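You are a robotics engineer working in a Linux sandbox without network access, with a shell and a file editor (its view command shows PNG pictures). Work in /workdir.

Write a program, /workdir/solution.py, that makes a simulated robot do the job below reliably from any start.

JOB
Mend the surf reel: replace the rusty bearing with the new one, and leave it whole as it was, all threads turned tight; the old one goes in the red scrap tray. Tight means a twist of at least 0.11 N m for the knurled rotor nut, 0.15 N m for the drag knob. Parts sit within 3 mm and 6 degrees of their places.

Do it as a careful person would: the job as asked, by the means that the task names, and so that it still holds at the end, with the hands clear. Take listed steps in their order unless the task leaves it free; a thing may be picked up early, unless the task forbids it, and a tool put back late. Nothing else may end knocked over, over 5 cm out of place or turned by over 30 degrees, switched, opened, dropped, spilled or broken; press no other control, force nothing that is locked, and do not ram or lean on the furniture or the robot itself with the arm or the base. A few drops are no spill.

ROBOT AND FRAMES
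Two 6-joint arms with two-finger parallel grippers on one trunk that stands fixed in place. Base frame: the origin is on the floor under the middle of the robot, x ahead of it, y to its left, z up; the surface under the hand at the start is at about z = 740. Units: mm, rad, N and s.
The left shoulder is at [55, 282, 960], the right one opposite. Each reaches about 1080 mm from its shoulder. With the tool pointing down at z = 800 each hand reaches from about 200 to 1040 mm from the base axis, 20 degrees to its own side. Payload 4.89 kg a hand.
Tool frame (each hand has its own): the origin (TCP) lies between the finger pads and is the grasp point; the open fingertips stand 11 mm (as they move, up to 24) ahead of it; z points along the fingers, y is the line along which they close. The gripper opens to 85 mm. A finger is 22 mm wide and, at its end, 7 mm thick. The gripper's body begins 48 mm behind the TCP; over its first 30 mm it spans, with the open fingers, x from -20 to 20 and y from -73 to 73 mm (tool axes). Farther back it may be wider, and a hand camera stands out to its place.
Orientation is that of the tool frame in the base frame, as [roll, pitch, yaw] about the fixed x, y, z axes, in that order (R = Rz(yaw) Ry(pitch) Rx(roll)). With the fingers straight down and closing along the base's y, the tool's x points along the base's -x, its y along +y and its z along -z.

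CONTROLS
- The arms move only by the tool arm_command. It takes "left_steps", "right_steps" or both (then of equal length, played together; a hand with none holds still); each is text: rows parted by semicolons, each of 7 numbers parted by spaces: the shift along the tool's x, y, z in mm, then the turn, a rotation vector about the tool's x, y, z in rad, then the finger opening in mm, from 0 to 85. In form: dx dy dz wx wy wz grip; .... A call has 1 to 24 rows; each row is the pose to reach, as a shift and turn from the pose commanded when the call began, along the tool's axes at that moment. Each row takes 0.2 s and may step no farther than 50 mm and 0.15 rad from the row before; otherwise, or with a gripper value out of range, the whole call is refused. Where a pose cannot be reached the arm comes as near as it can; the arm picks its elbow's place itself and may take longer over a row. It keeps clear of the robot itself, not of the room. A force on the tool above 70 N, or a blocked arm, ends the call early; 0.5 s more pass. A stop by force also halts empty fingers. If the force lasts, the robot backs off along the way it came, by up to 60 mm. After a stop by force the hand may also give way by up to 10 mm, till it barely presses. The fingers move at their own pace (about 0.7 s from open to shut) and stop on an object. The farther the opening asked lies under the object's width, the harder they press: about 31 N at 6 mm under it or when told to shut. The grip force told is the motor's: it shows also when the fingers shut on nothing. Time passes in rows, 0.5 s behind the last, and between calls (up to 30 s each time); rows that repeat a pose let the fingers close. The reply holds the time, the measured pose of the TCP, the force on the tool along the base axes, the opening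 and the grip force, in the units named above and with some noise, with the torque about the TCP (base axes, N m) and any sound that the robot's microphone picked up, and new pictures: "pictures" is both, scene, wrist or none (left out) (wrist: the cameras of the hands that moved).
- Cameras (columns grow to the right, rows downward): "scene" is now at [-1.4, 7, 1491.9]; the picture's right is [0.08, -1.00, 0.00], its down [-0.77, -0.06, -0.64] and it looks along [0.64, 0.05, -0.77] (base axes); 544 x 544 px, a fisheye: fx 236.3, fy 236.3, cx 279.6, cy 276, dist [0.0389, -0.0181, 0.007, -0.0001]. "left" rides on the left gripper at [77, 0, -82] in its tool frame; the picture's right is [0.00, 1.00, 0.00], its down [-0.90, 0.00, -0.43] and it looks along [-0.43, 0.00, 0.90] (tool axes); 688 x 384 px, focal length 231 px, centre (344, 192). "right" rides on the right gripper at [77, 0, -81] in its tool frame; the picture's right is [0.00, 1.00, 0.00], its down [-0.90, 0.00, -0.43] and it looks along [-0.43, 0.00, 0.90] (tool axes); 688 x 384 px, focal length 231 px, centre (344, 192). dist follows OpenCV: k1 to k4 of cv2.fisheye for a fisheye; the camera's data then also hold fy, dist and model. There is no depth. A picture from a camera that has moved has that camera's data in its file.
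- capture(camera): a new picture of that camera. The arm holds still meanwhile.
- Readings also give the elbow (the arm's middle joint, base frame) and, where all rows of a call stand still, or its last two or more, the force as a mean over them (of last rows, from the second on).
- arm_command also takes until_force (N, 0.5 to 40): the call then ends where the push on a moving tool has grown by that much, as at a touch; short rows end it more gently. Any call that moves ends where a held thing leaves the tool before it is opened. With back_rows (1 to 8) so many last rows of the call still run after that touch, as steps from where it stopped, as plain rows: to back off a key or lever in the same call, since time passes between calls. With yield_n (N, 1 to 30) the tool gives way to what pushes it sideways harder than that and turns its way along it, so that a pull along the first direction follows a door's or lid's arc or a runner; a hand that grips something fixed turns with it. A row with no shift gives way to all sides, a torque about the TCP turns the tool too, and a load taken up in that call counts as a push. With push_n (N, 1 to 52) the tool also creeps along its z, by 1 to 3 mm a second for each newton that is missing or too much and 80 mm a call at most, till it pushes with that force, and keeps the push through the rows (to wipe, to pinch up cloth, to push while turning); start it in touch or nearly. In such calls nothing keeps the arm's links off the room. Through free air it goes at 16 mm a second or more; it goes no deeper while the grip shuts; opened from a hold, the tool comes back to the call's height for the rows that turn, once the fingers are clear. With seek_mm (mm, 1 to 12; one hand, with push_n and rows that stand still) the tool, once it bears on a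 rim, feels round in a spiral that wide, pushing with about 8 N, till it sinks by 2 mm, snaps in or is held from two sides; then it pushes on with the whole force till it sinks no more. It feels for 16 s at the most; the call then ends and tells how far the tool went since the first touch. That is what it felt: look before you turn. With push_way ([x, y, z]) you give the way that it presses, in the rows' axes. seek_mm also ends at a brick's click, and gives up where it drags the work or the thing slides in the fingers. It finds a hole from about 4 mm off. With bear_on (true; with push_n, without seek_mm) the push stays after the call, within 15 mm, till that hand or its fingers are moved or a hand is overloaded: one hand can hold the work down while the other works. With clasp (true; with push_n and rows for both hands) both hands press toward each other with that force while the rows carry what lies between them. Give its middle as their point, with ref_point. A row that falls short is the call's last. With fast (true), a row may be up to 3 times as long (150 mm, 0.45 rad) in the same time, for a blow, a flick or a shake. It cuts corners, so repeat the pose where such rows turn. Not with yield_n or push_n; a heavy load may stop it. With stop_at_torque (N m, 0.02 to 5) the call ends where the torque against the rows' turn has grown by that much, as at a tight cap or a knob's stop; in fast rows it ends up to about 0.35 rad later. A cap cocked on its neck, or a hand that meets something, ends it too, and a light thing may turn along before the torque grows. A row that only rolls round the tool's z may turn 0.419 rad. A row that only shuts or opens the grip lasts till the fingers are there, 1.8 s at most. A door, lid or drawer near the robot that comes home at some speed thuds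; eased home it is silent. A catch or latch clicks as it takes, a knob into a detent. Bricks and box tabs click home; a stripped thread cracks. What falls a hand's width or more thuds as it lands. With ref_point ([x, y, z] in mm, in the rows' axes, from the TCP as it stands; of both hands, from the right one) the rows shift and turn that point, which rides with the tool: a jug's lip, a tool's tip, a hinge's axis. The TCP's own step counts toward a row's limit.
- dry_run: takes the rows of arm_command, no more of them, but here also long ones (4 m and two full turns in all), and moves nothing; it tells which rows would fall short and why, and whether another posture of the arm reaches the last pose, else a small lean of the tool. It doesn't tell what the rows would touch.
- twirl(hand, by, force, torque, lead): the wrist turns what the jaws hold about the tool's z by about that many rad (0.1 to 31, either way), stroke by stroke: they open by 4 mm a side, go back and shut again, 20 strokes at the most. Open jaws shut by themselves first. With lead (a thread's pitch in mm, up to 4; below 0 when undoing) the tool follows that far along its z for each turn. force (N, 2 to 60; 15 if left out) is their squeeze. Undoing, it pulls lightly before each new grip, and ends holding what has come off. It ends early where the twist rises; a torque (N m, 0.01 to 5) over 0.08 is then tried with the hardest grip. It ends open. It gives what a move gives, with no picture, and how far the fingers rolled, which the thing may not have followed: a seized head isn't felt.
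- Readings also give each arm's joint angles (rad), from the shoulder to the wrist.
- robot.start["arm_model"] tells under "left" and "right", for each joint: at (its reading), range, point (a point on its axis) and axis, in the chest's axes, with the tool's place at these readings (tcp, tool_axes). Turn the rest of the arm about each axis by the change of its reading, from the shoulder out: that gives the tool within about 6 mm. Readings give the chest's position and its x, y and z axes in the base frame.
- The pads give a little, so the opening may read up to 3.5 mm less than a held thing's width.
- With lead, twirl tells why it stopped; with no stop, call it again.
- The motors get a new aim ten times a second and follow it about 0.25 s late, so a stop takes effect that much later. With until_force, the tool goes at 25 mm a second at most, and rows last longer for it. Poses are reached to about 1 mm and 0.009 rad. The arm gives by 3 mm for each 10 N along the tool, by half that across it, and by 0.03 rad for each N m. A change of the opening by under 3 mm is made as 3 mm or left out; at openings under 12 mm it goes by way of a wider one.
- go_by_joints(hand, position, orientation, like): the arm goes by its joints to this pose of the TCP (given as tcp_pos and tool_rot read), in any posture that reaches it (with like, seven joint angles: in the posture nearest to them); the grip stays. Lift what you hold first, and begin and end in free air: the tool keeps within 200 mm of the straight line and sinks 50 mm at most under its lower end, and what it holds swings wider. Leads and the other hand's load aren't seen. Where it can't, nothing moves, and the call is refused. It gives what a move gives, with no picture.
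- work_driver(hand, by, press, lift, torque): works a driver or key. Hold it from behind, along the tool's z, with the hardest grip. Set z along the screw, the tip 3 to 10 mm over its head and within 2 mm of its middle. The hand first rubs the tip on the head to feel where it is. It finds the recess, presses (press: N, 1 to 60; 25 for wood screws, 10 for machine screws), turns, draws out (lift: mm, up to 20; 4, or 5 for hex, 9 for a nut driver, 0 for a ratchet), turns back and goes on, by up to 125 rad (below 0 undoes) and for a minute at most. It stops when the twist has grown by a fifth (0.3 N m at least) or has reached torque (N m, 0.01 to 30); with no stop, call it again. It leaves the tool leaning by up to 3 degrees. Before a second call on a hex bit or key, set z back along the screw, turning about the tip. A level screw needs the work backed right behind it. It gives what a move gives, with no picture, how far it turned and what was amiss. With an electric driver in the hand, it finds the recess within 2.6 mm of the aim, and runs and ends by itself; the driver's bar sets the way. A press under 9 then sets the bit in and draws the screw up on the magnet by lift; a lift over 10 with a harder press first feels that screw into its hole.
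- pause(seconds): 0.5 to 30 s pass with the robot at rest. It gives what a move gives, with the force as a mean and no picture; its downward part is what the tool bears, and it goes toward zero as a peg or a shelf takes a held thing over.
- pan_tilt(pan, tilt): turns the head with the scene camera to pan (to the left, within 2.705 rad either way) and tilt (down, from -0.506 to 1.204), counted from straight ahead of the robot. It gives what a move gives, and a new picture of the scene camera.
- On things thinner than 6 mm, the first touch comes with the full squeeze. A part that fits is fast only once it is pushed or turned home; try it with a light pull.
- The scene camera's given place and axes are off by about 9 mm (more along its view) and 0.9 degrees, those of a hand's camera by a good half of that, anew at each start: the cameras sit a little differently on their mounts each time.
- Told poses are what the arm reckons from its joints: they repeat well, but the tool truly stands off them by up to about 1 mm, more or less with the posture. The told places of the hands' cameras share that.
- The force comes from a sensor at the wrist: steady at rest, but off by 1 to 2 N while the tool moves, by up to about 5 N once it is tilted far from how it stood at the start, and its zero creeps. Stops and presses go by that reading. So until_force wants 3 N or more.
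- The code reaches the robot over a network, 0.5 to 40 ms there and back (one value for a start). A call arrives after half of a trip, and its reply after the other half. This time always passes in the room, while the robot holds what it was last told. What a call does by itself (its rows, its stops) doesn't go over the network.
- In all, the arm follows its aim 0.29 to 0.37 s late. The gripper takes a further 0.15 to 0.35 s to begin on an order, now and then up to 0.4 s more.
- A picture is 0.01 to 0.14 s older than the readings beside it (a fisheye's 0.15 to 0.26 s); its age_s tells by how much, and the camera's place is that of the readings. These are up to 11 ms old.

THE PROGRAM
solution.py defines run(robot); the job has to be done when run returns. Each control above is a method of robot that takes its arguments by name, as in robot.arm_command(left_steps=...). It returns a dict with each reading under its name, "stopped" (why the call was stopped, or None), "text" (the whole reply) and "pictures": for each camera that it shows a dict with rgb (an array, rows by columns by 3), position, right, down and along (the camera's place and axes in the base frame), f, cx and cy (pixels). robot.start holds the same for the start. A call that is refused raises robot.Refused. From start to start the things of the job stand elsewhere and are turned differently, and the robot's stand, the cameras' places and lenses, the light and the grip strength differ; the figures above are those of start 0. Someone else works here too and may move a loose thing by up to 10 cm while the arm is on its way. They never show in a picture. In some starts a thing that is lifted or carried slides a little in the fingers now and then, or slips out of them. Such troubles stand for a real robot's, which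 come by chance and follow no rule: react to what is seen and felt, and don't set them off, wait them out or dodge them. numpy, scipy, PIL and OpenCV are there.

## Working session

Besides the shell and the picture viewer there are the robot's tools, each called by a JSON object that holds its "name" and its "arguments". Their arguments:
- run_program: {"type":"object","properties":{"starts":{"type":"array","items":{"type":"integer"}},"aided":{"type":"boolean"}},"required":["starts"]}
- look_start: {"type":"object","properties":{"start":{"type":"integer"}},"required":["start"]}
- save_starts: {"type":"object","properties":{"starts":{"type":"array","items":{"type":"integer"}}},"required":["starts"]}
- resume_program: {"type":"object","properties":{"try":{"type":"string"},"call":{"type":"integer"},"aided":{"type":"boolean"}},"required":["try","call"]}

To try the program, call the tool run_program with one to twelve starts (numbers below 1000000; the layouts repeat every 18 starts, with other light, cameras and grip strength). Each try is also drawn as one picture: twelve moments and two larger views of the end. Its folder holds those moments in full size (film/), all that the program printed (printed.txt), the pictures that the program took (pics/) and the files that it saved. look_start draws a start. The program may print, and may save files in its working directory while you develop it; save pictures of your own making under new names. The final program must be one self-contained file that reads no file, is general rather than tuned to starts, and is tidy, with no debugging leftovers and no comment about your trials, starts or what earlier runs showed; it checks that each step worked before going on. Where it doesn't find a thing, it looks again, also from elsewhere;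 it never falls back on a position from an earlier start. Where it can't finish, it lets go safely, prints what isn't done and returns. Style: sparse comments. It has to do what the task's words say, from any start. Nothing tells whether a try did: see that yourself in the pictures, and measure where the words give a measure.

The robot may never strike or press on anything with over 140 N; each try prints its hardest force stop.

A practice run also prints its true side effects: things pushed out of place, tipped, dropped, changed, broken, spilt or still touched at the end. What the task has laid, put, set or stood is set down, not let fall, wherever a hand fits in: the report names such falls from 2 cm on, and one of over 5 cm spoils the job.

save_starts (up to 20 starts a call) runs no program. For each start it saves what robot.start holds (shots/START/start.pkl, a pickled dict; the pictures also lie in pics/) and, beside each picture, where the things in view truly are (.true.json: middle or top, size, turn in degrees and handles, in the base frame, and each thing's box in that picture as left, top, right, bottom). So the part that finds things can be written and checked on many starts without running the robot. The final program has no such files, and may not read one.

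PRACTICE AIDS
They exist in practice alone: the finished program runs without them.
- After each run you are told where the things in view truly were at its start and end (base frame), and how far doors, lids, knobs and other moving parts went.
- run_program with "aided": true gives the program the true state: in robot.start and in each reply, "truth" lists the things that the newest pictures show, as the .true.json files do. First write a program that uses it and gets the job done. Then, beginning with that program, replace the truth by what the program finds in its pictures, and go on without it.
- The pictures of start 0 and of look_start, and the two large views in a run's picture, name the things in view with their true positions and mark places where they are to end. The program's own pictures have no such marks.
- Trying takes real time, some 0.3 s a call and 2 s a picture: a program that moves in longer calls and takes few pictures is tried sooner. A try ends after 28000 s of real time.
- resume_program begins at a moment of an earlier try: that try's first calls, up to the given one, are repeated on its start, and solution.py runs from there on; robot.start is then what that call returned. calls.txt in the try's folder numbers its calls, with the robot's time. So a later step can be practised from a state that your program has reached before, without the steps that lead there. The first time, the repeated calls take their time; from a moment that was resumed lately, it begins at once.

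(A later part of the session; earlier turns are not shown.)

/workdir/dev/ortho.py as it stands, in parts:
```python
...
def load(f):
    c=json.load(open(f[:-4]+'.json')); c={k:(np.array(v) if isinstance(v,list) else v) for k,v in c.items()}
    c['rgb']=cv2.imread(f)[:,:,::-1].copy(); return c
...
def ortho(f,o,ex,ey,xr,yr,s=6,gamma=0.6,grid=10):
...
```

```bash
cd /workdir; ls; ls dev runs; cat dev/base.py; cat dev/ortho.py; cat dev/mont.py; cat dev/crop.py
```

```text
dev
pics
runs
shots
solution.py
start0
dev:
base.py
crop.py
mont.py
ortho.py

runs:
002_start1
003_start0
004_start0
005_start0
006_start0
007_start0
008_start0
009_start0
010_start0
011_start0
012_start0
013_start0
013_start3
014_start1
014_start11
014_start14
014_start15
014_start2
014_start3
014_start4
014_start5
014_start6
014_start7
014_start8
014_start9
import numpy as np
import cv2
from scipy.spatial.transform import Rotation as Rot

DOWN = np.diag([-1.0, 1.0, -1.0])


def rz(a):
    return Rot.from_euler('z', a).as_matrix()


def ry(a):
    return Rot.from_euler('y', a).as_matrix()


class Arm:
    def __init__(self, robot, hand):
        self.robot, self.hand = robot, hand
        self.read(robot.start)
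        self.p, self.R = self.pos.copy(), self.rot.copy()
        self.grip = min(85.0, self.width)

    def read(self, r):
        h = self.hand
        self.r = r
        self.pos = np.array(r[h + '_tcp_pos'], float)
        self.rot = Rot.from_euler('xyz', r[h + '_tool_rot']).as_matrix()
        self.force = np.array(r[h + '_ft_force'], float)
        self.torque = np.array(r[h + '_torque'], float)
        self.width = r[h + '_gripper_width']
        return r

    def sync(self):
        self.p, self.R = self.pos.copy(), self.rot.copy()

    def rows(self, poses, **kw):
        out = []
        for p, R, g in poses:
            d = self.R.T @ (p - self.p)
            w = Rot.from_matrix(self.R.T @ R).as_rotvec()
            out.append('%.3f %.3f %.3f %.5f %.5f %.5f %.2f' % (*d, *w, g))
        r = self.read(self.robot.arm_command(**{self.hand + '_steps': '; '.join(out)}, **kw))
        self.p, self.R, self.grip = np.array(poses[-1][0], float), poses[-1][1], poses[-1][2]
        if r['stopped'] or kw.get('push_n') or kw.get('yield_n'):
            self.sync()
        return r

    def go(self, p=None, R=None, grip=None, step=40.0, turn=0.14, hold=0, **kw):
        p = self.p.copy() if p is None else np.array(p, float)
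        R = self.R if R is None else R
        grip = self.grip if grip is None else grip
        w = Rot.from_matrix(self.R.T @ R).as_rotvec()
        n = int(max(1, np.ceil(np.linalg.norm(p - self.p) / step), np.ceil(np.linalg.norm(w) / turn)))
        poses = [(self.p + (p - self.p) * i / n, self.R @ Rot.from_rotvec(w * i / n).as_matrix(), grip) for i in range(1, n + 1)]
        poses += [poses[-1]] * hold
        for i in range(0, len(poses), 20):
            r = self.rows(poses[i:i + 20], **kw)
            if r['stopped']:
                break
        return r

    def snap(self):
        r = self.robot.capture(camera=self.hand)
        TRUTH.update({t['name']: t for t in r.get('truth', [])})
        return r['pictures'][self.hand]

    def show(self, tag=''):
        r = self.r
        print(tag, 't', r['t'], 'pos', self.pos, 'rpy', r[self.hand + '_tool_rot'], 'F', self.force, 'T', self.torque, 'w', self.width, 'gf', r[self.hand + '_grasp_force'], 'stop', r['stopped'], {k: v for k, v in r.items() if not k.startswith(('left', 'right', 'chest', 'head', 'text', 'pictures', 'truth', 'stopped')) and k != 't'})

    def twirl(self, **kw):
        r = self.read(self.robot.twirl(hand=self.hand, **kw))
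        self.sync()
        return r


TRUTH = {}


def truth(*names):
    for n, t in TRUTH.items():
        if not names and n not in ('leaflet', 'scrap tray', 'red scrap tray', 'locking peg', 'wing nut') or any(k in n for k in names):
            print('   T', n, t.get('centre'), t['size'], t['yaw'], t.get('tilt'), t.get('foot_top_z'))


def tip(w):
    return 11 - 44 + np.sqrt(57.5 ** 2 - (37 - (85.4 - w) / 2) ** 2)


def raw(A, rows, **kw):
    txt = '; '.join(' '.join('%.4f' % v for v in r) for r in rows)
    r = A.read(A.robot.arm_command(**{A.hand + '_steps': txt}, **kw))
    l = rows[-1]
    A.p, A.R, A.grip = A.p + A.R @ np.array(l[:3], float), A.R @ Rot.from_rotvec(l[3:6]).as_matrix(), l[6]
    if r['stopped']:
        A.sync()
    return r


def joint(A):
    return A.r[A.hand + '_joint angles'][6]


def roll(a, z=0.0, g=0.0):
    n = int(np.ceil(abs(a) / 0.41))
    return [[0, 0, z, 0, 0, a * i / n, g] for i in range(1, n + 1)]


def unscrew(A, w, name):
    total = 0
    for k in range(14):
        raw(A, roll(2.85 - joint(A), 0, w + 8))
        f0 = A.force.copy()
        g = w - 10
        rows = [[0, 0, 0, 0, 0, 0, g], [0, 0, -1.2, 0, 0, 0, g]] + roll(-5.7, -1.2, g)
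        rows += [[0, 0, -3, 0, 0, -5.7, g]] * 3
        raw(A, rows); A.show('stroke %d' % k)
        if 'truth' in A.r: print(A.r['truth'] and [t for t in A.r['truth'] if name in t['name']])
        if A.r['stopped']:
            return False
        if A.force[2] - f0[2] > -2.5:
            return True
        raw(A, [[0, 0, 2.1, 0, 0, 0, g], [0, 0, 2.1, 0, 0, 0, w + 8]])


def park(A, xy, z, w, name):
    A.go([*A.p[:2], 1000], step=15); A.sync()
    A.go([*xy, 1000], DOWN); A.snap(); A.sync()
    A.go([*xy, z + 6])
    A.go([*xy, z - 4], until_force=3, step=2); A.show(name + ' down')
    A.go(grip=min(85, w + 10), hold=1); A.go([*xy, 880], grip=85); A.snap(); truth(name)
    A.go([*xy, 1000]); A.sync()


def probe(A, p, R, depth, offs, name, F=6, axis=1):
    for d in offs:
        o = np.zeros(3); o[axis] = d
        A.go(p + o, R, hold=1); p0 = A.pos.copy()
        A.go(p + o - [0, 0, depth], until_force=F, step=1.5)
        print('  probe', name, d, 'start', np.round(p0 - p, 1), 'end', np.round(A.pos - p, 1), 'F', A.force, 'STOP' if A.r['stopped'] else 'in')
        if not A.r['stopped']:
            return True
        A.go(A.p + [0, 0, p[2] - A.p[2]])
    return False
import sys, json, numpy as np, cv2
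def load(f):
    c=json.load(open(f[:-4]+'.json')); c={k:(np.array(v) if isinstance(v,list) else v) for k,v in c.items()}
    c['rgb']=cv2.imread(f)[:,:,::-1].copy(); return c
def proj(c,P):
    d=P-c['position']; z=d@c['along']
    return c['cx']+c['f']*(d@c['right'])/z, c['cy']+c['f']*(d@c['down'])/z
def ortho(f,o,ex,ey,xr,yr,s=6,gamma=0.6,grid=10):
    c=load(f)
    xs=np.arange(xr[0],xr[1],1/s); ys=np.arange(yr[1],yr[0],-1/s)
    X,Y=np.meshgrid(xs,ys)
    P=np.array(o)+X[...,None]*np.array(ex)+Y[...,None]*np.array(ey)
    u,v=proj(c,P)
    im=cv2.remap(c['rgb'],u.astype('f4')-0.5,v.astype('f4')-0.5,cv2.INTER_CUBIC)
    im=(255*(im/255.)**gamma).astype('u1')
    ov=im.copy()
    for x in range(int(np.ceil(xr[0]/grid))*grid,xr[1],grid):
        i=int((x-xr[0])*s); cv2.line(ov,(i,0),(i,im.shape[0]),(255,0,255),1); cv2.putText(im,str(x),(i+1,12),0,0.4,(255,255,255))
    for y in range(int(np.ceil(yr[0]/grid))*grid,yr[1],grid):
        i=int((yr[1]-y)*s); cv2.line(ov,(0,i),(im.shape[1],i),(255,0,255),1); cv2.putText(im,str(y),(1,i-2),0,0.4,(255,255,255))
    return cv2.addWeighted(im,0.75,ov,0.25,0)
def save(f,ims):
    h=max(i.shape[0] for i in ims)
    cv2.imwrite(f,np.hstack([np.pad(i,((0,h-i.shape[0]),(0,4),(0,0))) for i in ims])[:,:,::-1])
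import sys
from PIL import Image, ImageDraw
# usage: mont.py out cols scale rot files...
out, cols, scale, rot = sys.argv[1], int(sys.argv[2]), float(sys.argv[3]), int(sys.argv[4])
ims=[]
for f in sys.argv[5:]:
    im=Image.open(f).convert('RGB').rotate(rot,expand=True)
    im=im.resize((int(im.width*scale),int(im.height*scale)),Image.LANCZOS)
    ImageDraw.Draw(im).text((4,4),'/'.join(f.split('/')[-3:]),fill=(255,255,0))
    ims.append(im)
w=max(i.width for i in ims);h=max(i.height for i in ims)
W=Image.new('RGB',(w*cols,h*((len(ims)+cols-1)//cols)))
for k,i in enumerate(ims): W.paste(i,((k%cols)*w,(k//cols)*h))
W.save(out)
import sys
from PIL import Image, ImageDraw
# usage: crop.py out cols scale  file:x0,y0,x1,y1 ... (coordinates in the picture turned by 180 deg)
out, cols, scale = sys.argv[1], int(sys.argv[2]), float(sys.argv[3])
ims=[]
for a in sys.argv[4:]:
    f,b=a.split(':'); b=[int(v) for v in b.split(',')]
    im=Image.open(f).convert('RGB').rotate(180).crop(b)
    im=im.resize((int(im.width*scale),int(im.height*scale)),Image.BICUBIC)
    ImageDraw.Draw(im).text((4,4),'/'.join(f.split('/')[-3:]),fill=(255,255,0))
    ims.append(im)
w=max(i.width for i in ims);h=max(i.height for i in ims)
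W=Image.new('RGB',(w*cols,h*((len(ims)+cols-1)//cols)))
for k,i in enumerate(ims): W.paste(i,((k%cols)*w,(k//cols)*h))
W.save(out)
```

```bash
cd /workdir; cat solution.py | sed -n '150,300p'; cat shots/0/pics/*scene*.true.json; ls shots/0 shots/0/pics; cat shots/0/pics/000_right.json
```

```text
def run(robot):
    L, A = Arm(robot, 'left'), Arm(robot, 'right')
    A.R = DOWN.copy()
    c = np.array(T(robot.start, 'drag knob')['centre']); c[2] = 0
    log = []
    def snap(tag):
        A.snap(); log.append((tag, A.pos.tolist(), A.rot.tolist(), {n: t for n, t in TRUTH.items()}))
    L.go([420, 420, 1200], DOWN)
    A.go(c + [0, -120, 1120], DOWN, hold=1); snap('over')
    A.go(c + [0, 170, 1120], DOWN, hold=1); snap('over')
    b0 = TRUTH['new bearing']['centre']; t0 = TRUTH['red scrap tray']['top']
    for d, yaw in (([0,0,1050],0), ([50,70,970],0), ([50,-70,970],0), ([0,0,950],-1.57), ([0,0,950],0), ([0,0,950],1.57)):
        A.go(c + d, rz(yaw) @ DOWN, hold=1); snap('cal')
    A.go(c + [0,0,990], DOWN)
    def rep(tag):
        t = T(A.r, 'new bearing'); tr = T(A.r, 'red scrap tray')
        if t: print(tag, A.r['t'], np.round(np.array(t['centre']) - A.pos, 1), t['yaw'], t['tilt'], 'w', A.width, 'tray', tr and np.array(tr['top']) - t0, A.r['stopped'] or '', [(k, v) for k, v in A.r.items() if 'sound' in k or 'hear' in k])
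    for k in range(3):
        for i in range(3):
            b = np.array(TRUTH['new bearing']['centre'], float)
            A.go([b[0], b[1], 990], DOWN, grip=60)
            A.go([b[0], b[1], 860], DOWN, hold=1); snap('bearing'); rep('above')
            if np.linalg.norm(TRUTH['new bearing']['centre'] - b) < 3: break
            print('MOVED', b, TRUTH['new bearing']['centre']); A.go([b[0], b[1], 990])
        A.go([b[0], b[1], 785], grip=45); rep('near')
        r = A.go([b[0], b[1], 765.5], until_force=6); rep('at')
        A.go(grip=18, hold=1); rep('grip'); snap('grip')
        if A.width < 25:
            A.go([b[0], b[1], 990], grip=60); snap('miss'); continue
        for q in ([b[0], b[1], 800], [b[0], b[1], 960], c + [0,0,960], c + [-80,-150,960], c + [-80,-150,800]):
            A.go(q, hold=1); rep('carry')
            if A.r['stopped'] or A.width < 25: print(A.r['text'][-200:]); break
        snap('held')
        if A.width > 25:
            A.go(c + [-80,-150,772]); A.go(c + [-80,-150,760], until_force=3, step=2); rep('down')
        A.go(grip=45, hold=1); A.go([*A.p[:2], 990]); snap('after')
    json.dump(log, open('log.json', 'w'))
{"time_s": 0.0, "things": [{"name": "new bearing", "centre": [533.0, 24.0, 744.0], "size": [28.0, 28.0, 9.0], "yaw": 53.0, "tilt": 0, "foot_top_z": [740.0, 749.0]}, {"name": "rotor", "centre": [600.0, -100.0, 866.0], "size": [78.0, 69.0, 74.0], "yaw": -90.0, "tilt": 0, "foot_top_z": [829.0, 903.0], "box": [311, 247, 335, 274]}, {"name": "reel spool", "centre": [592.0, -100.0, 879.0], "size": [57.0, 57.0, 44.0], "yaw": -90.0, "tilt": 0, "foot_top_z": [857.0, 901.0], "box": [314, 250, 332, 270]}, {"name": "drag knob", "centre": [592.0, -100.0, 913.0], "size": [32.0, 32.0, 25.0], "yaw": -90.0, "tilt": 0, "foot_top_z": [901.0, 926.0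], "box": [319, 249, 329, 259]}, {"name": "red scrap tray", "top": [622.0, 140.0, 744.0], "size": [104.0, 84.0], "yaw": -90.0}, {"name": "scrap tray", "centre": [622.0, 140.0, 752.0], "size": [110.0, 90.0, 24.0], "yaw": -90.0, "tilt": 0, "foot_top_z": [740.0, 764.0], "box": [243, 263, 273, 285]}, {"name": "leaflet", "centre": [800.0, 24.0, 883.0], "size": [420.0, 145.0, 287.0], "yaw": -87.0, "tilt": 0, "foot_top_z": [740.0, 1027.0], "box": [235, 188, 346, 258]}]}shots/0:
pics
start.pkl

shots/0/pics:
000_left.json
000_left.png
000_left.true.json
000_right.json
000_right.png
000_right.true.json
000_scene.json
000_scene.png
000_scene.true.json
{"position": [440.3, -218.3, 1257.4], "right": [-0.0001, 1.0, 0.0006], "down": [0.9022, -0.0002, 0.4313], "along": [0.4313, 0.0006, -0.9022], "f": 231.1, "cx": 344.0, "cy": 192.0, "age_s": 0.02}
```

```bash
cd /workdir; ls runs/014_start1/pics; python dev/mont.py /tmp/a.png 2 1.0 180 $(ls runs/014_start1/pics/*right.png | head -10)
```

```text
000_left.json
000_left.png
000_right.json
000_right.png
000_scene.json
000_scene.png
003_right.json
003_right.png
006_right.json
006_right.png
008_right.json
008_right.png
010_right.json
010_right.png
013_right.json
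013_right.png
015_right.json
015_right.png
018_right.json
018_right.png
020_right.json
020_right.png
025_right.json
025_right.png
030_right.json
030_right.png
037_right.json
037_right.png
043_right.json
043_right.png
047_right.json
047_right.png
051_right.json
051_right.png
059_right.json
059_right.png
065_right.json
065_right.png
068_right.json
068_right.png
073_right.json
073_right.png
081_right.json
081_right.png
087_right.json
087_right.png
```

View /tmp/a.png

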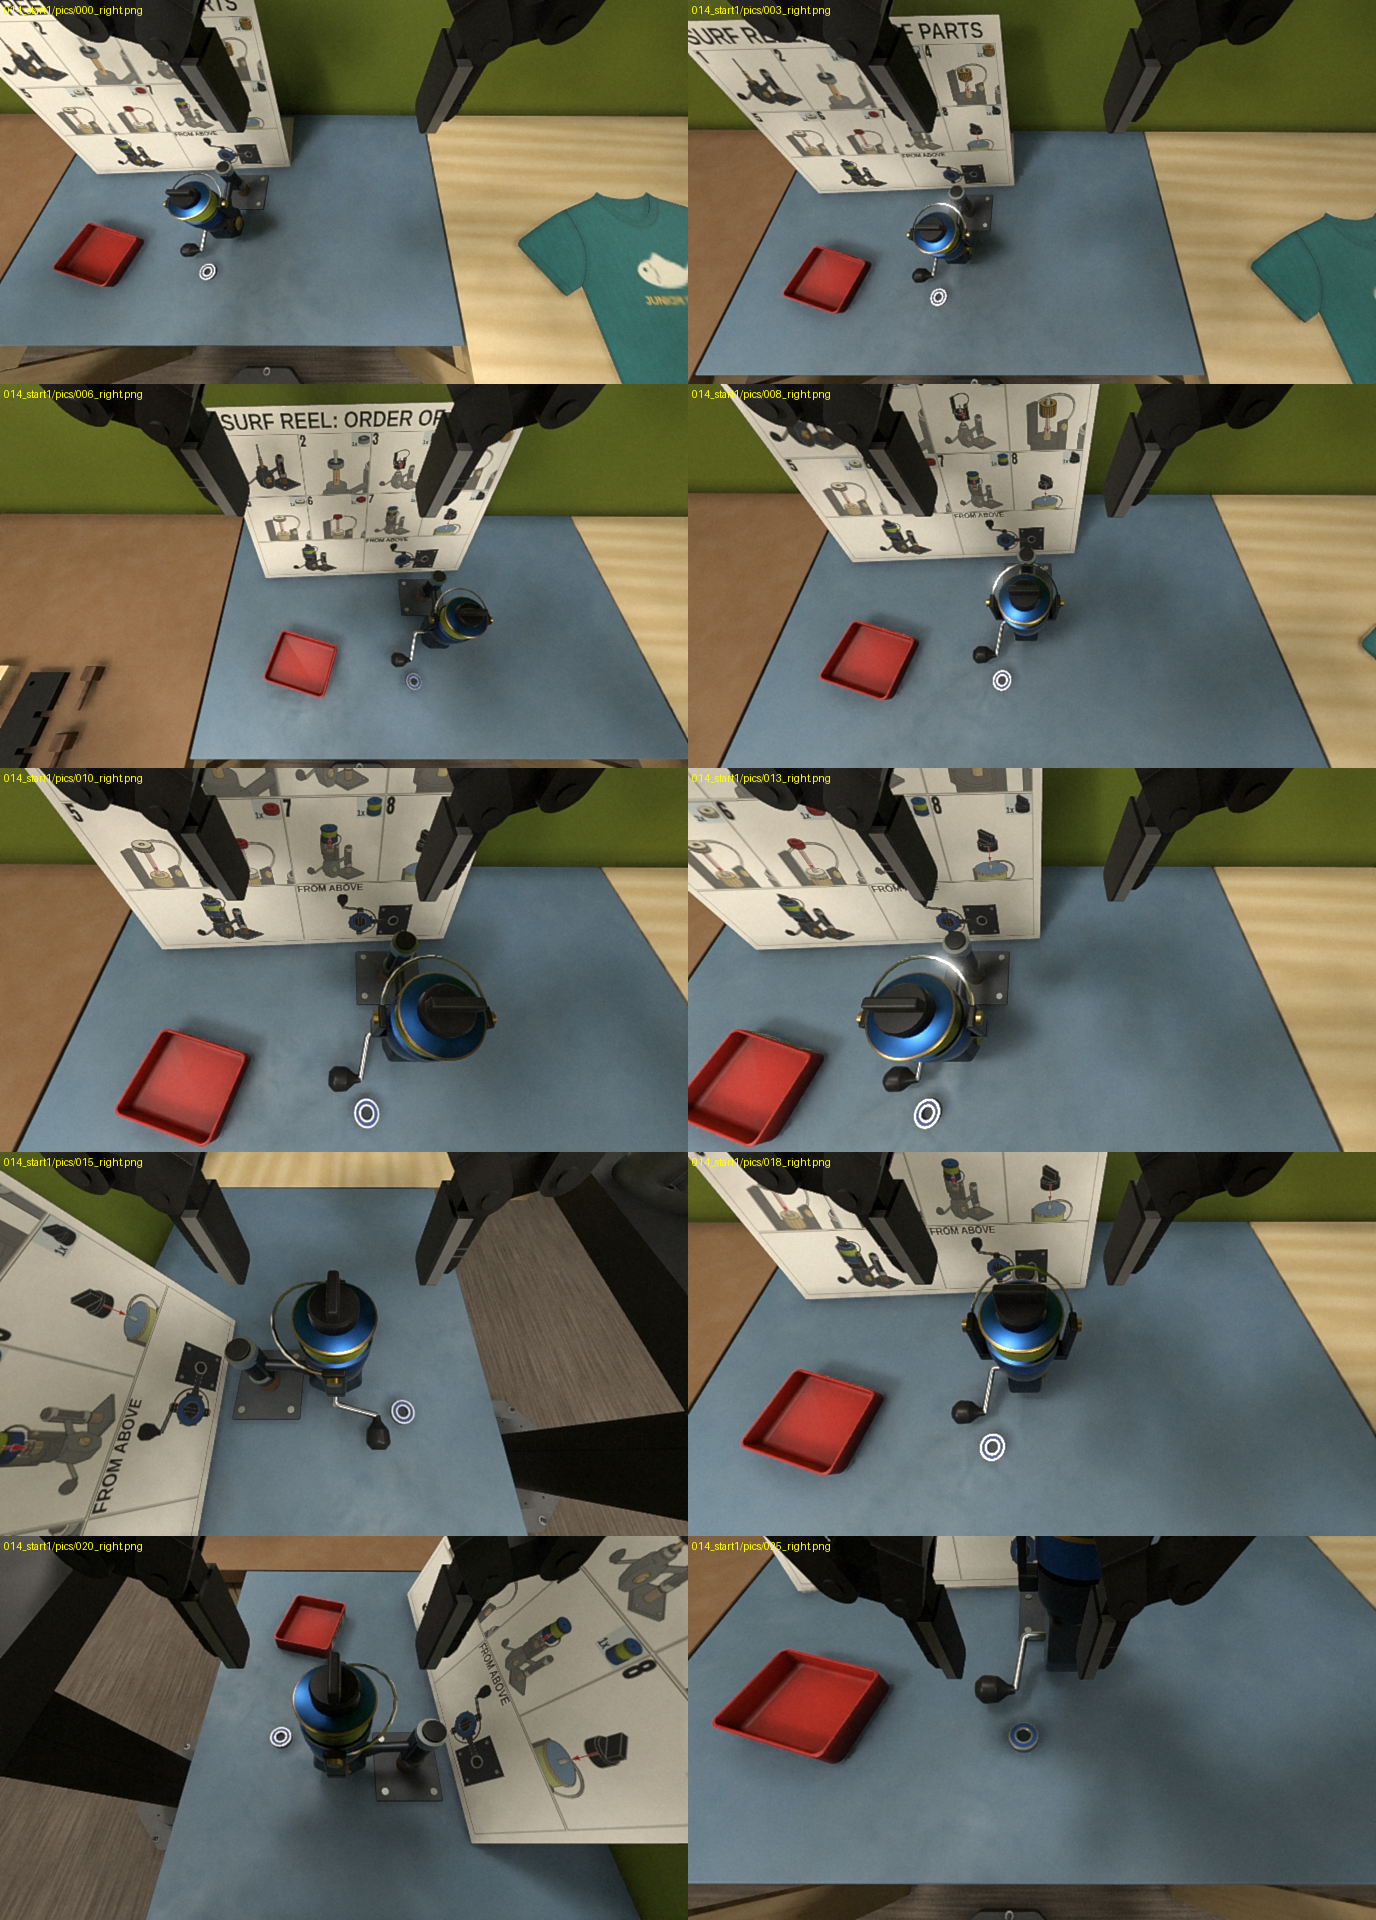

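```bash
cd /workdir; ls runs/009_start0/pics/*.png runs/010_start0/pics/*.png runs/011_start0/pics/*.png | tr '\n' ' '; python dev/mont.py /tmp/a.png 3 0.8 180 $(ls runs/009_start0/pics/*right.png | tail -15)
```

```text
runs/009_start0/pics/137_right.png runs/009_start0/pics/141_right.png runs/009_start0/pics/144_right.png runs/009_start0/pics/149_right.png runs/009_start0/pics/154_right.png runs/009_start0/pics/156_right.png runs/009_start0/pics/157_left.png runs/009_start0/pics/159_right.png runs/009_start0/pics/160_left.png runs/009_start0/pics/162_right.png runs/009_start0/pics/166_right.png runs/009_start0/pics/171_right.png runs/009_start0/pics/175_right.png runs/009_start0/pics/176_left.png runs/009_start0/pics/178_right.png runs/009_start0/pics/182_right.png runs/010_start0/pics/216_right.png runs/010_start0/pics/218_right.png runs/010_start0/pics/220_right.png runs/010_start0/pics/222_right.png runs/010_start0/pics/224_right.png runs/010_start0/pics/227_right.png runs/010_start0/pics/230_right.png runs/010_start0/pics/234_right.png runs/010_start0/pics/236_right.png runs/010_start0/pics/240_right.png runs/010_start0/pics/242_right.png runs/010_start0/pics/247_right.png runs/010_start0/pics/249_right.png runs/011_start0/pics/282_right.png runs/011_start0/pics/284_right.png runs/011_start0/pics/286_right.png runs/011_start0/pics/288_right.png runs/011_start0/pics/290_right.png runs/011_start0/pics/292_right.png runs/011_start0/pics/294_right.png runs/011_start0/pics/299_right.png runs/011_start0/pics/303_right.png runs/011_start0/pics/312_right.png runs/011_start0/pics/314_right.png runs/011_start0/pics/324_right.png runs/011_start0/pics/327_right.png runs/011_start0/pics/339_right.png runs/011_start0/pics/341_right.png runs/011_start0/pics/362_right.png runs/011_start0/pics/364_right.png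 
```

View /tmp/a.png

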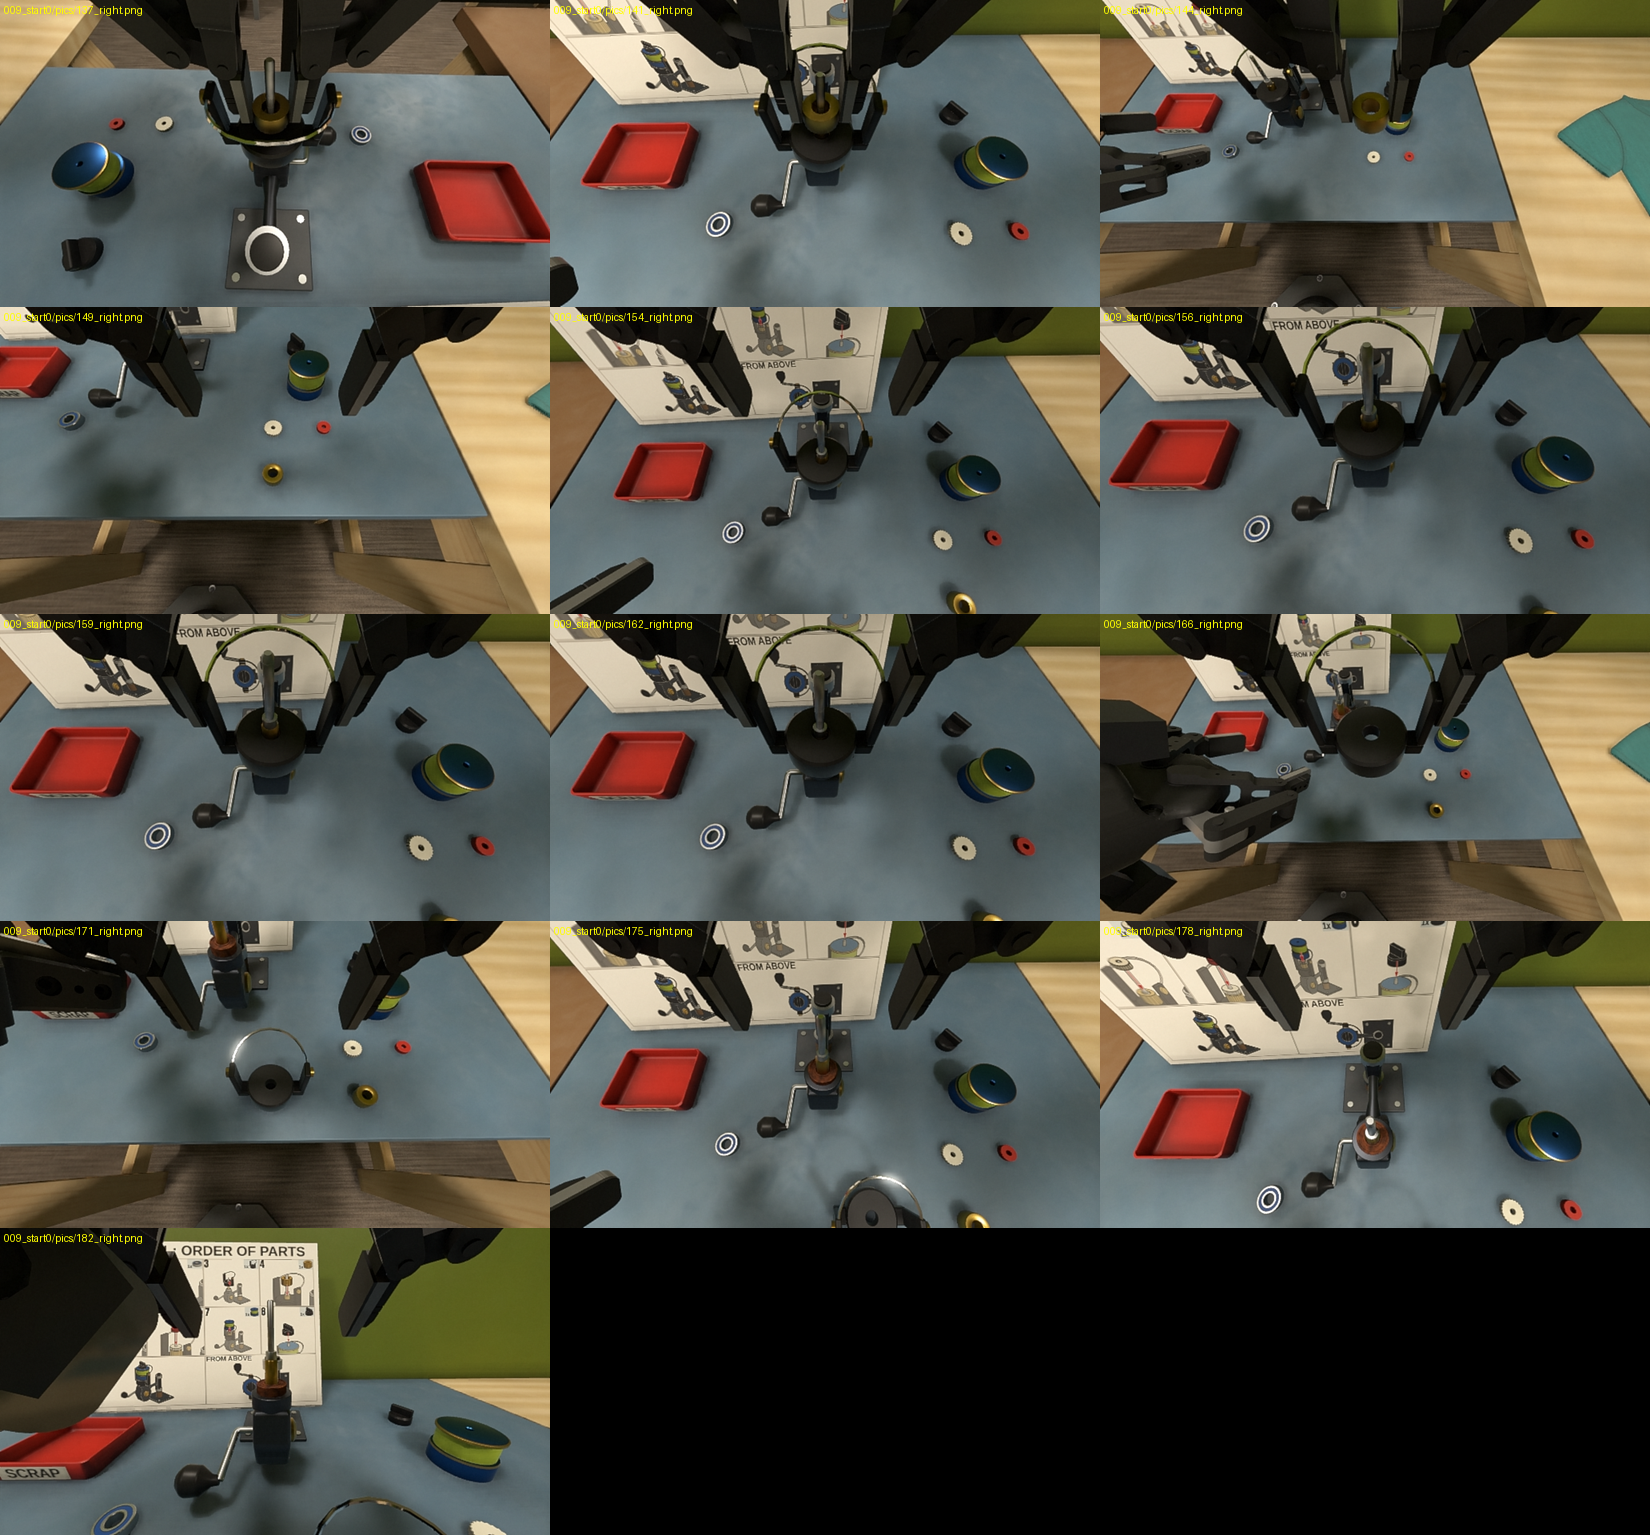

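```bash
cd /workdir; cat > /tmp/l.py <<'E'
import json,glob,numpy as np
for s in range(18):
    T={}
    for f in glob.glob(f'shots/{s}/pics/*.true.json'):
        for t in json.load(open(f))['things']: T.setdefault(t['name'],t)
    a=np.array(T['drag knob']['centre'][:2])
    print(s,'axis',a,'bear',np.array(T['new bearing']['centre'][:2])-a if 'new bearing' in T else None,'tray',np.array(T['scrap tray']['centre'][:2])-a,T['scrap tray']['yaw'],'leaf',np.array(T['leaflet']['centre'][:2])-a,T['leaflet']['yaw'],[n for n in T if n not in('drag knob','new bearing','scrap tray','leaflet','rotor','reel spool','red scrap tray')])
E
python /tmp/l.py; python dev/mont.py /tmp/a.png 4 0.7 180 shots/{0,1,2,3,4,5,6,7,8,9,10,11,12,13,14,15,16,17}/pics/000_right.png
```

```text
0 axis [ 592. -100.] bear [-59. 124.] tray [ 30. 240.] -90.0 leaf [208. 124.] -87.0 []Traceback (most recent call last):
  File "/tmp/l.py", line 7, in <module>
    print(s,'axis',a,'bear',np.array(T['new bearing']['centre'][:2])-a if 'new bearing' in T else None,'tray',np.array(T['scrap tray']['centre'][:2])-a,T['scrap tray']['yaw'],'leaf',np.array(T['leaflet']['centre'][:2])-a,T['leaflet']['yaw'],[n for n in T if n not in('drag knob','new bearing','scrap tray','leaflet','rotor','reel spool','red scrap tray')])
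                                                                                                                                                                                               ~^^^^^^^^^^^
KeyError: 'leaflet'
```

View /tmp/a.png

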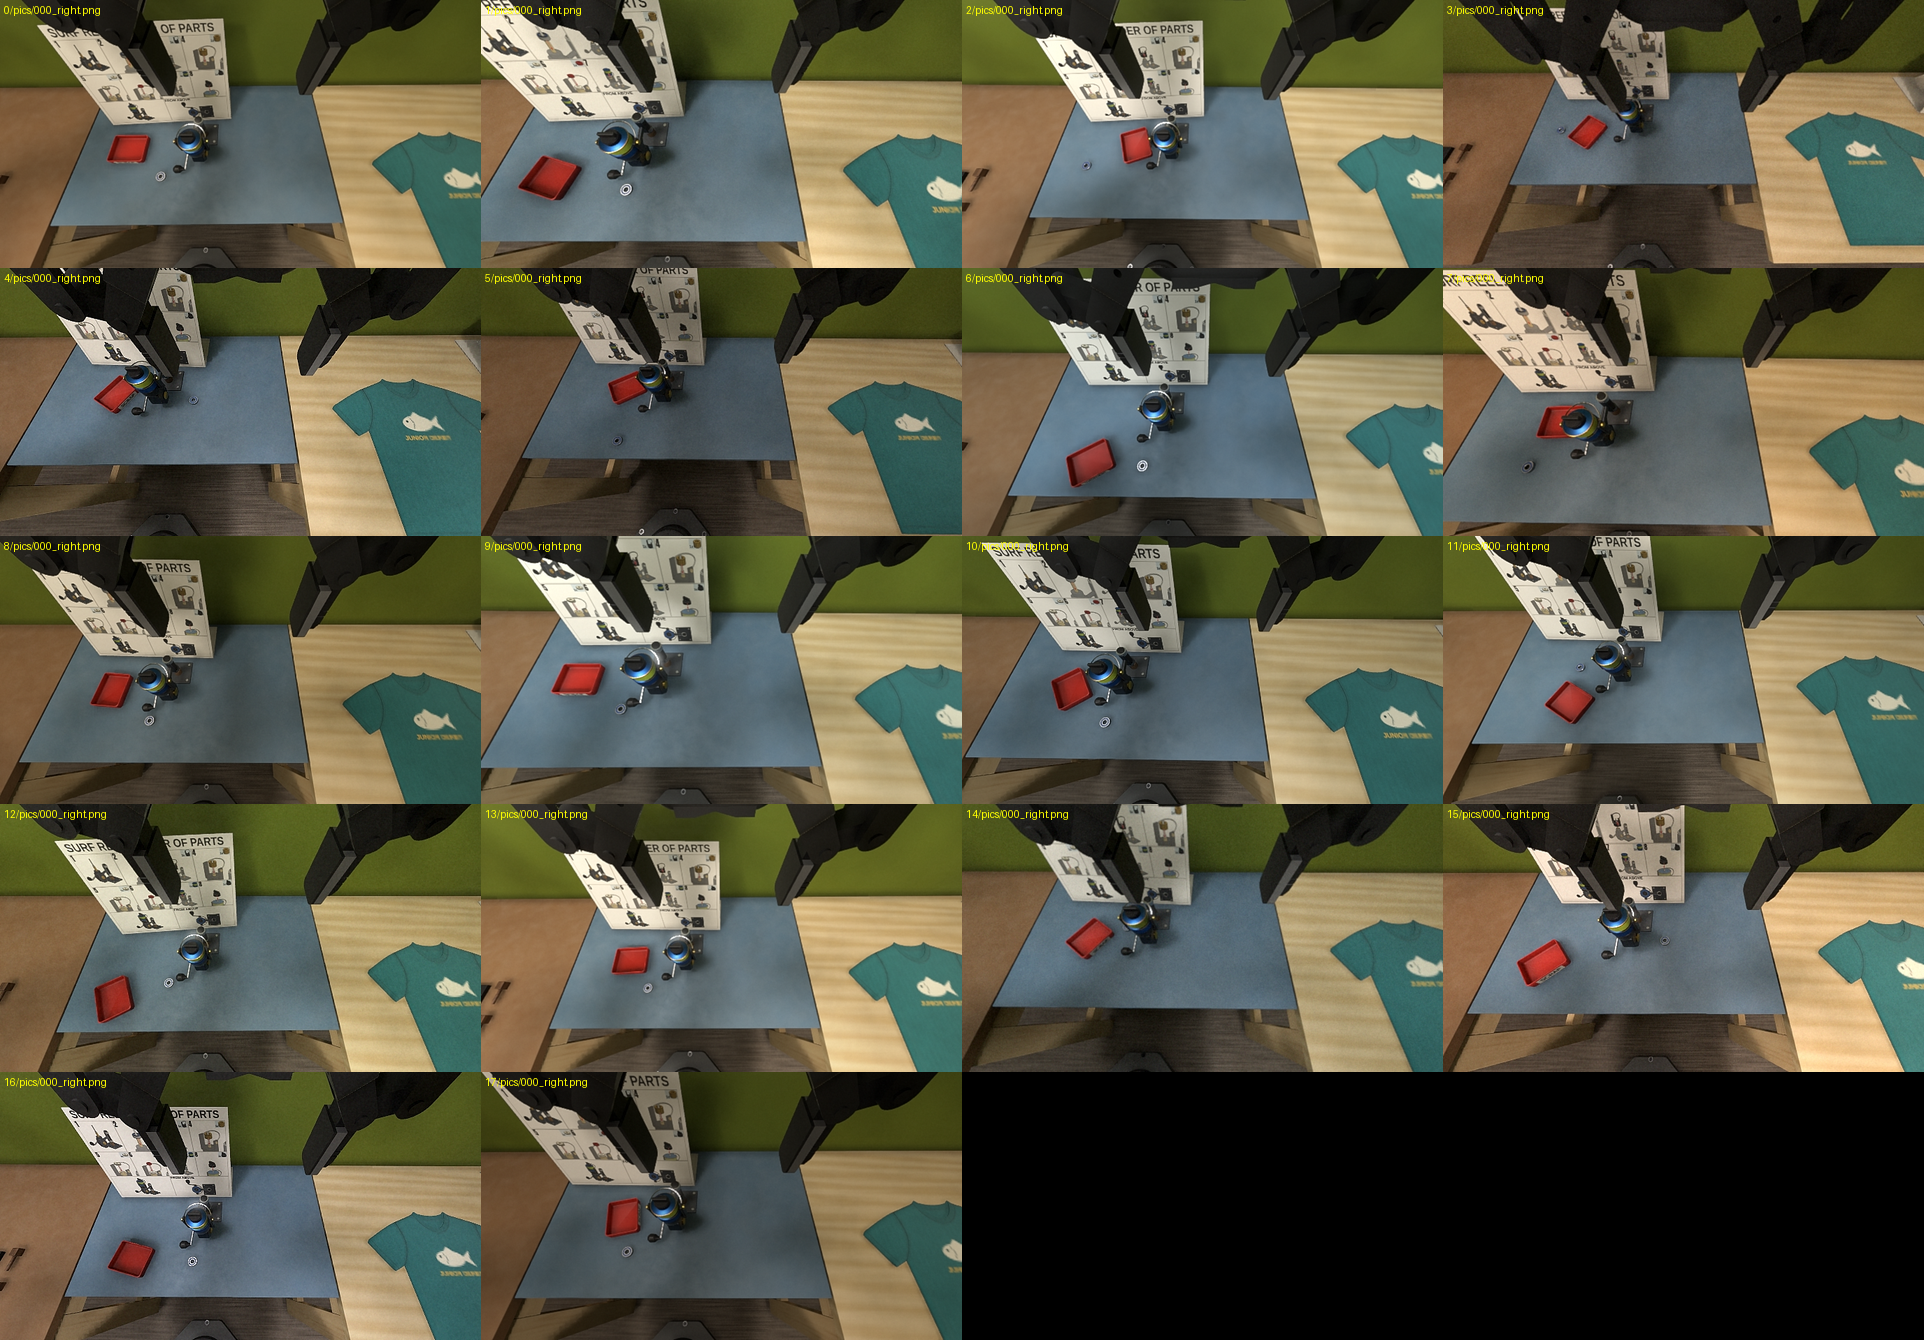

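```bash
cd /workdir; cat > /tmp/l.py <<'E'
import json,glob,numpy as np,sys,cv2
sys.path.insert(0,'dev')
from ortho import *
ims=[]
for s in range(18):
    T={}
    for f in glob.glob(f'shots/{s}/pics/*.true.json'):
        for t in json.load(open(f))['things']: T.setdefault(t['name'],t)
    a=np.array(T['drag knob']['centre'][:2])
    g=lambda n:(np.array(T[n]['centre'][:2])-a).astype(int).tolist()+[T[n]['yaw']] if n in T else None
    print(s,'axis',a,'bear',g('new bearing'),'tray',g('scrap tray'),'leaf',g('leaflet'))
    ims.append(ortho(f'shots/{s}/pics/000_right.png',[a[0],a[1],740],[0,-1,0],[1,0,0],(-550,400),(-300,350),s=0.5,gamma=0.8,grid=100))
rows=[np.hstack(ims[i:i+3]) for i in range(0,18,3)]
cv2.imwrite('/tmp/a.png',np.vstack(rows)[:,:,::-1])
E
python /tmp/l.py
```

```text
0 axis [ 592. -100.] bear [-59, 124, 53.0] tray [30, 240, -90.0] leaf [208, 124, -87.0]
1 axis [ 592. -100.] bear [-76, 37, -121.0] tray [-46, 237, 74.0] leaf None
2 axis [ 592. -150.] bear [-38, 283, 131.0] tray None leaf None
3 axis [ 692. -100.] bear [6, 296, -127.0] tray [-5, 186, 150.0] leaf None
4 axis [ 642. -200.] bear [6, -94, -57.0] tray None leaf None
5 axis [ 642. -100.] bear [-139, 133, -65.0] tray [46, 144, 120.0] leaf None
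6 axis [ 592. -100.] bear [-114, 59, -110.0] tray None leaf None
7 axis [ 592. -100.] bear [-73, 197, 99.0] tray None leaf None
8 axis [592.   0.] bear [-78, 61, -104.0] tray None leaf None
9 axis [592. -50.] bear [-54, 104, 146.0] tray [30, 240, -90.0] leaf [229, 79, -89.0]
10 axis [ 592. -100.] bear [-97, 49, 170.0] tray [2, 175, -146.0] leaf None
11 axis [ 692. -200.] bear [42, 164, 158.0] tray None leaf None
12 axis [ 592. -100.] bear [-55, 109, -140.0] tray [-100, 262, -153.0] leaf None
13 axis [ 592. -100.] bear [-74, 127, -7.0] tray [18, 200, 93.0] leaf [219, 101, -91.0]
14 axis [ 642. -200.] bear [51, 91, 87.0] tray [8, 193, -36.0] leaf None
15 axis [642. -50.] bear [12, -90, 147.0] tray [-58, 246, -49.0] leaf None
16 axis [ 592. -100.] bear [-90, 38, -158.0] tray [-83, 228, 76.0] leaf [217, 130, -90.0]
17 axis [ 592. -100.] bear [-76, 141, -46.0] tray [27, 173, 12.0] leaf [220, 176, -91.0]
```

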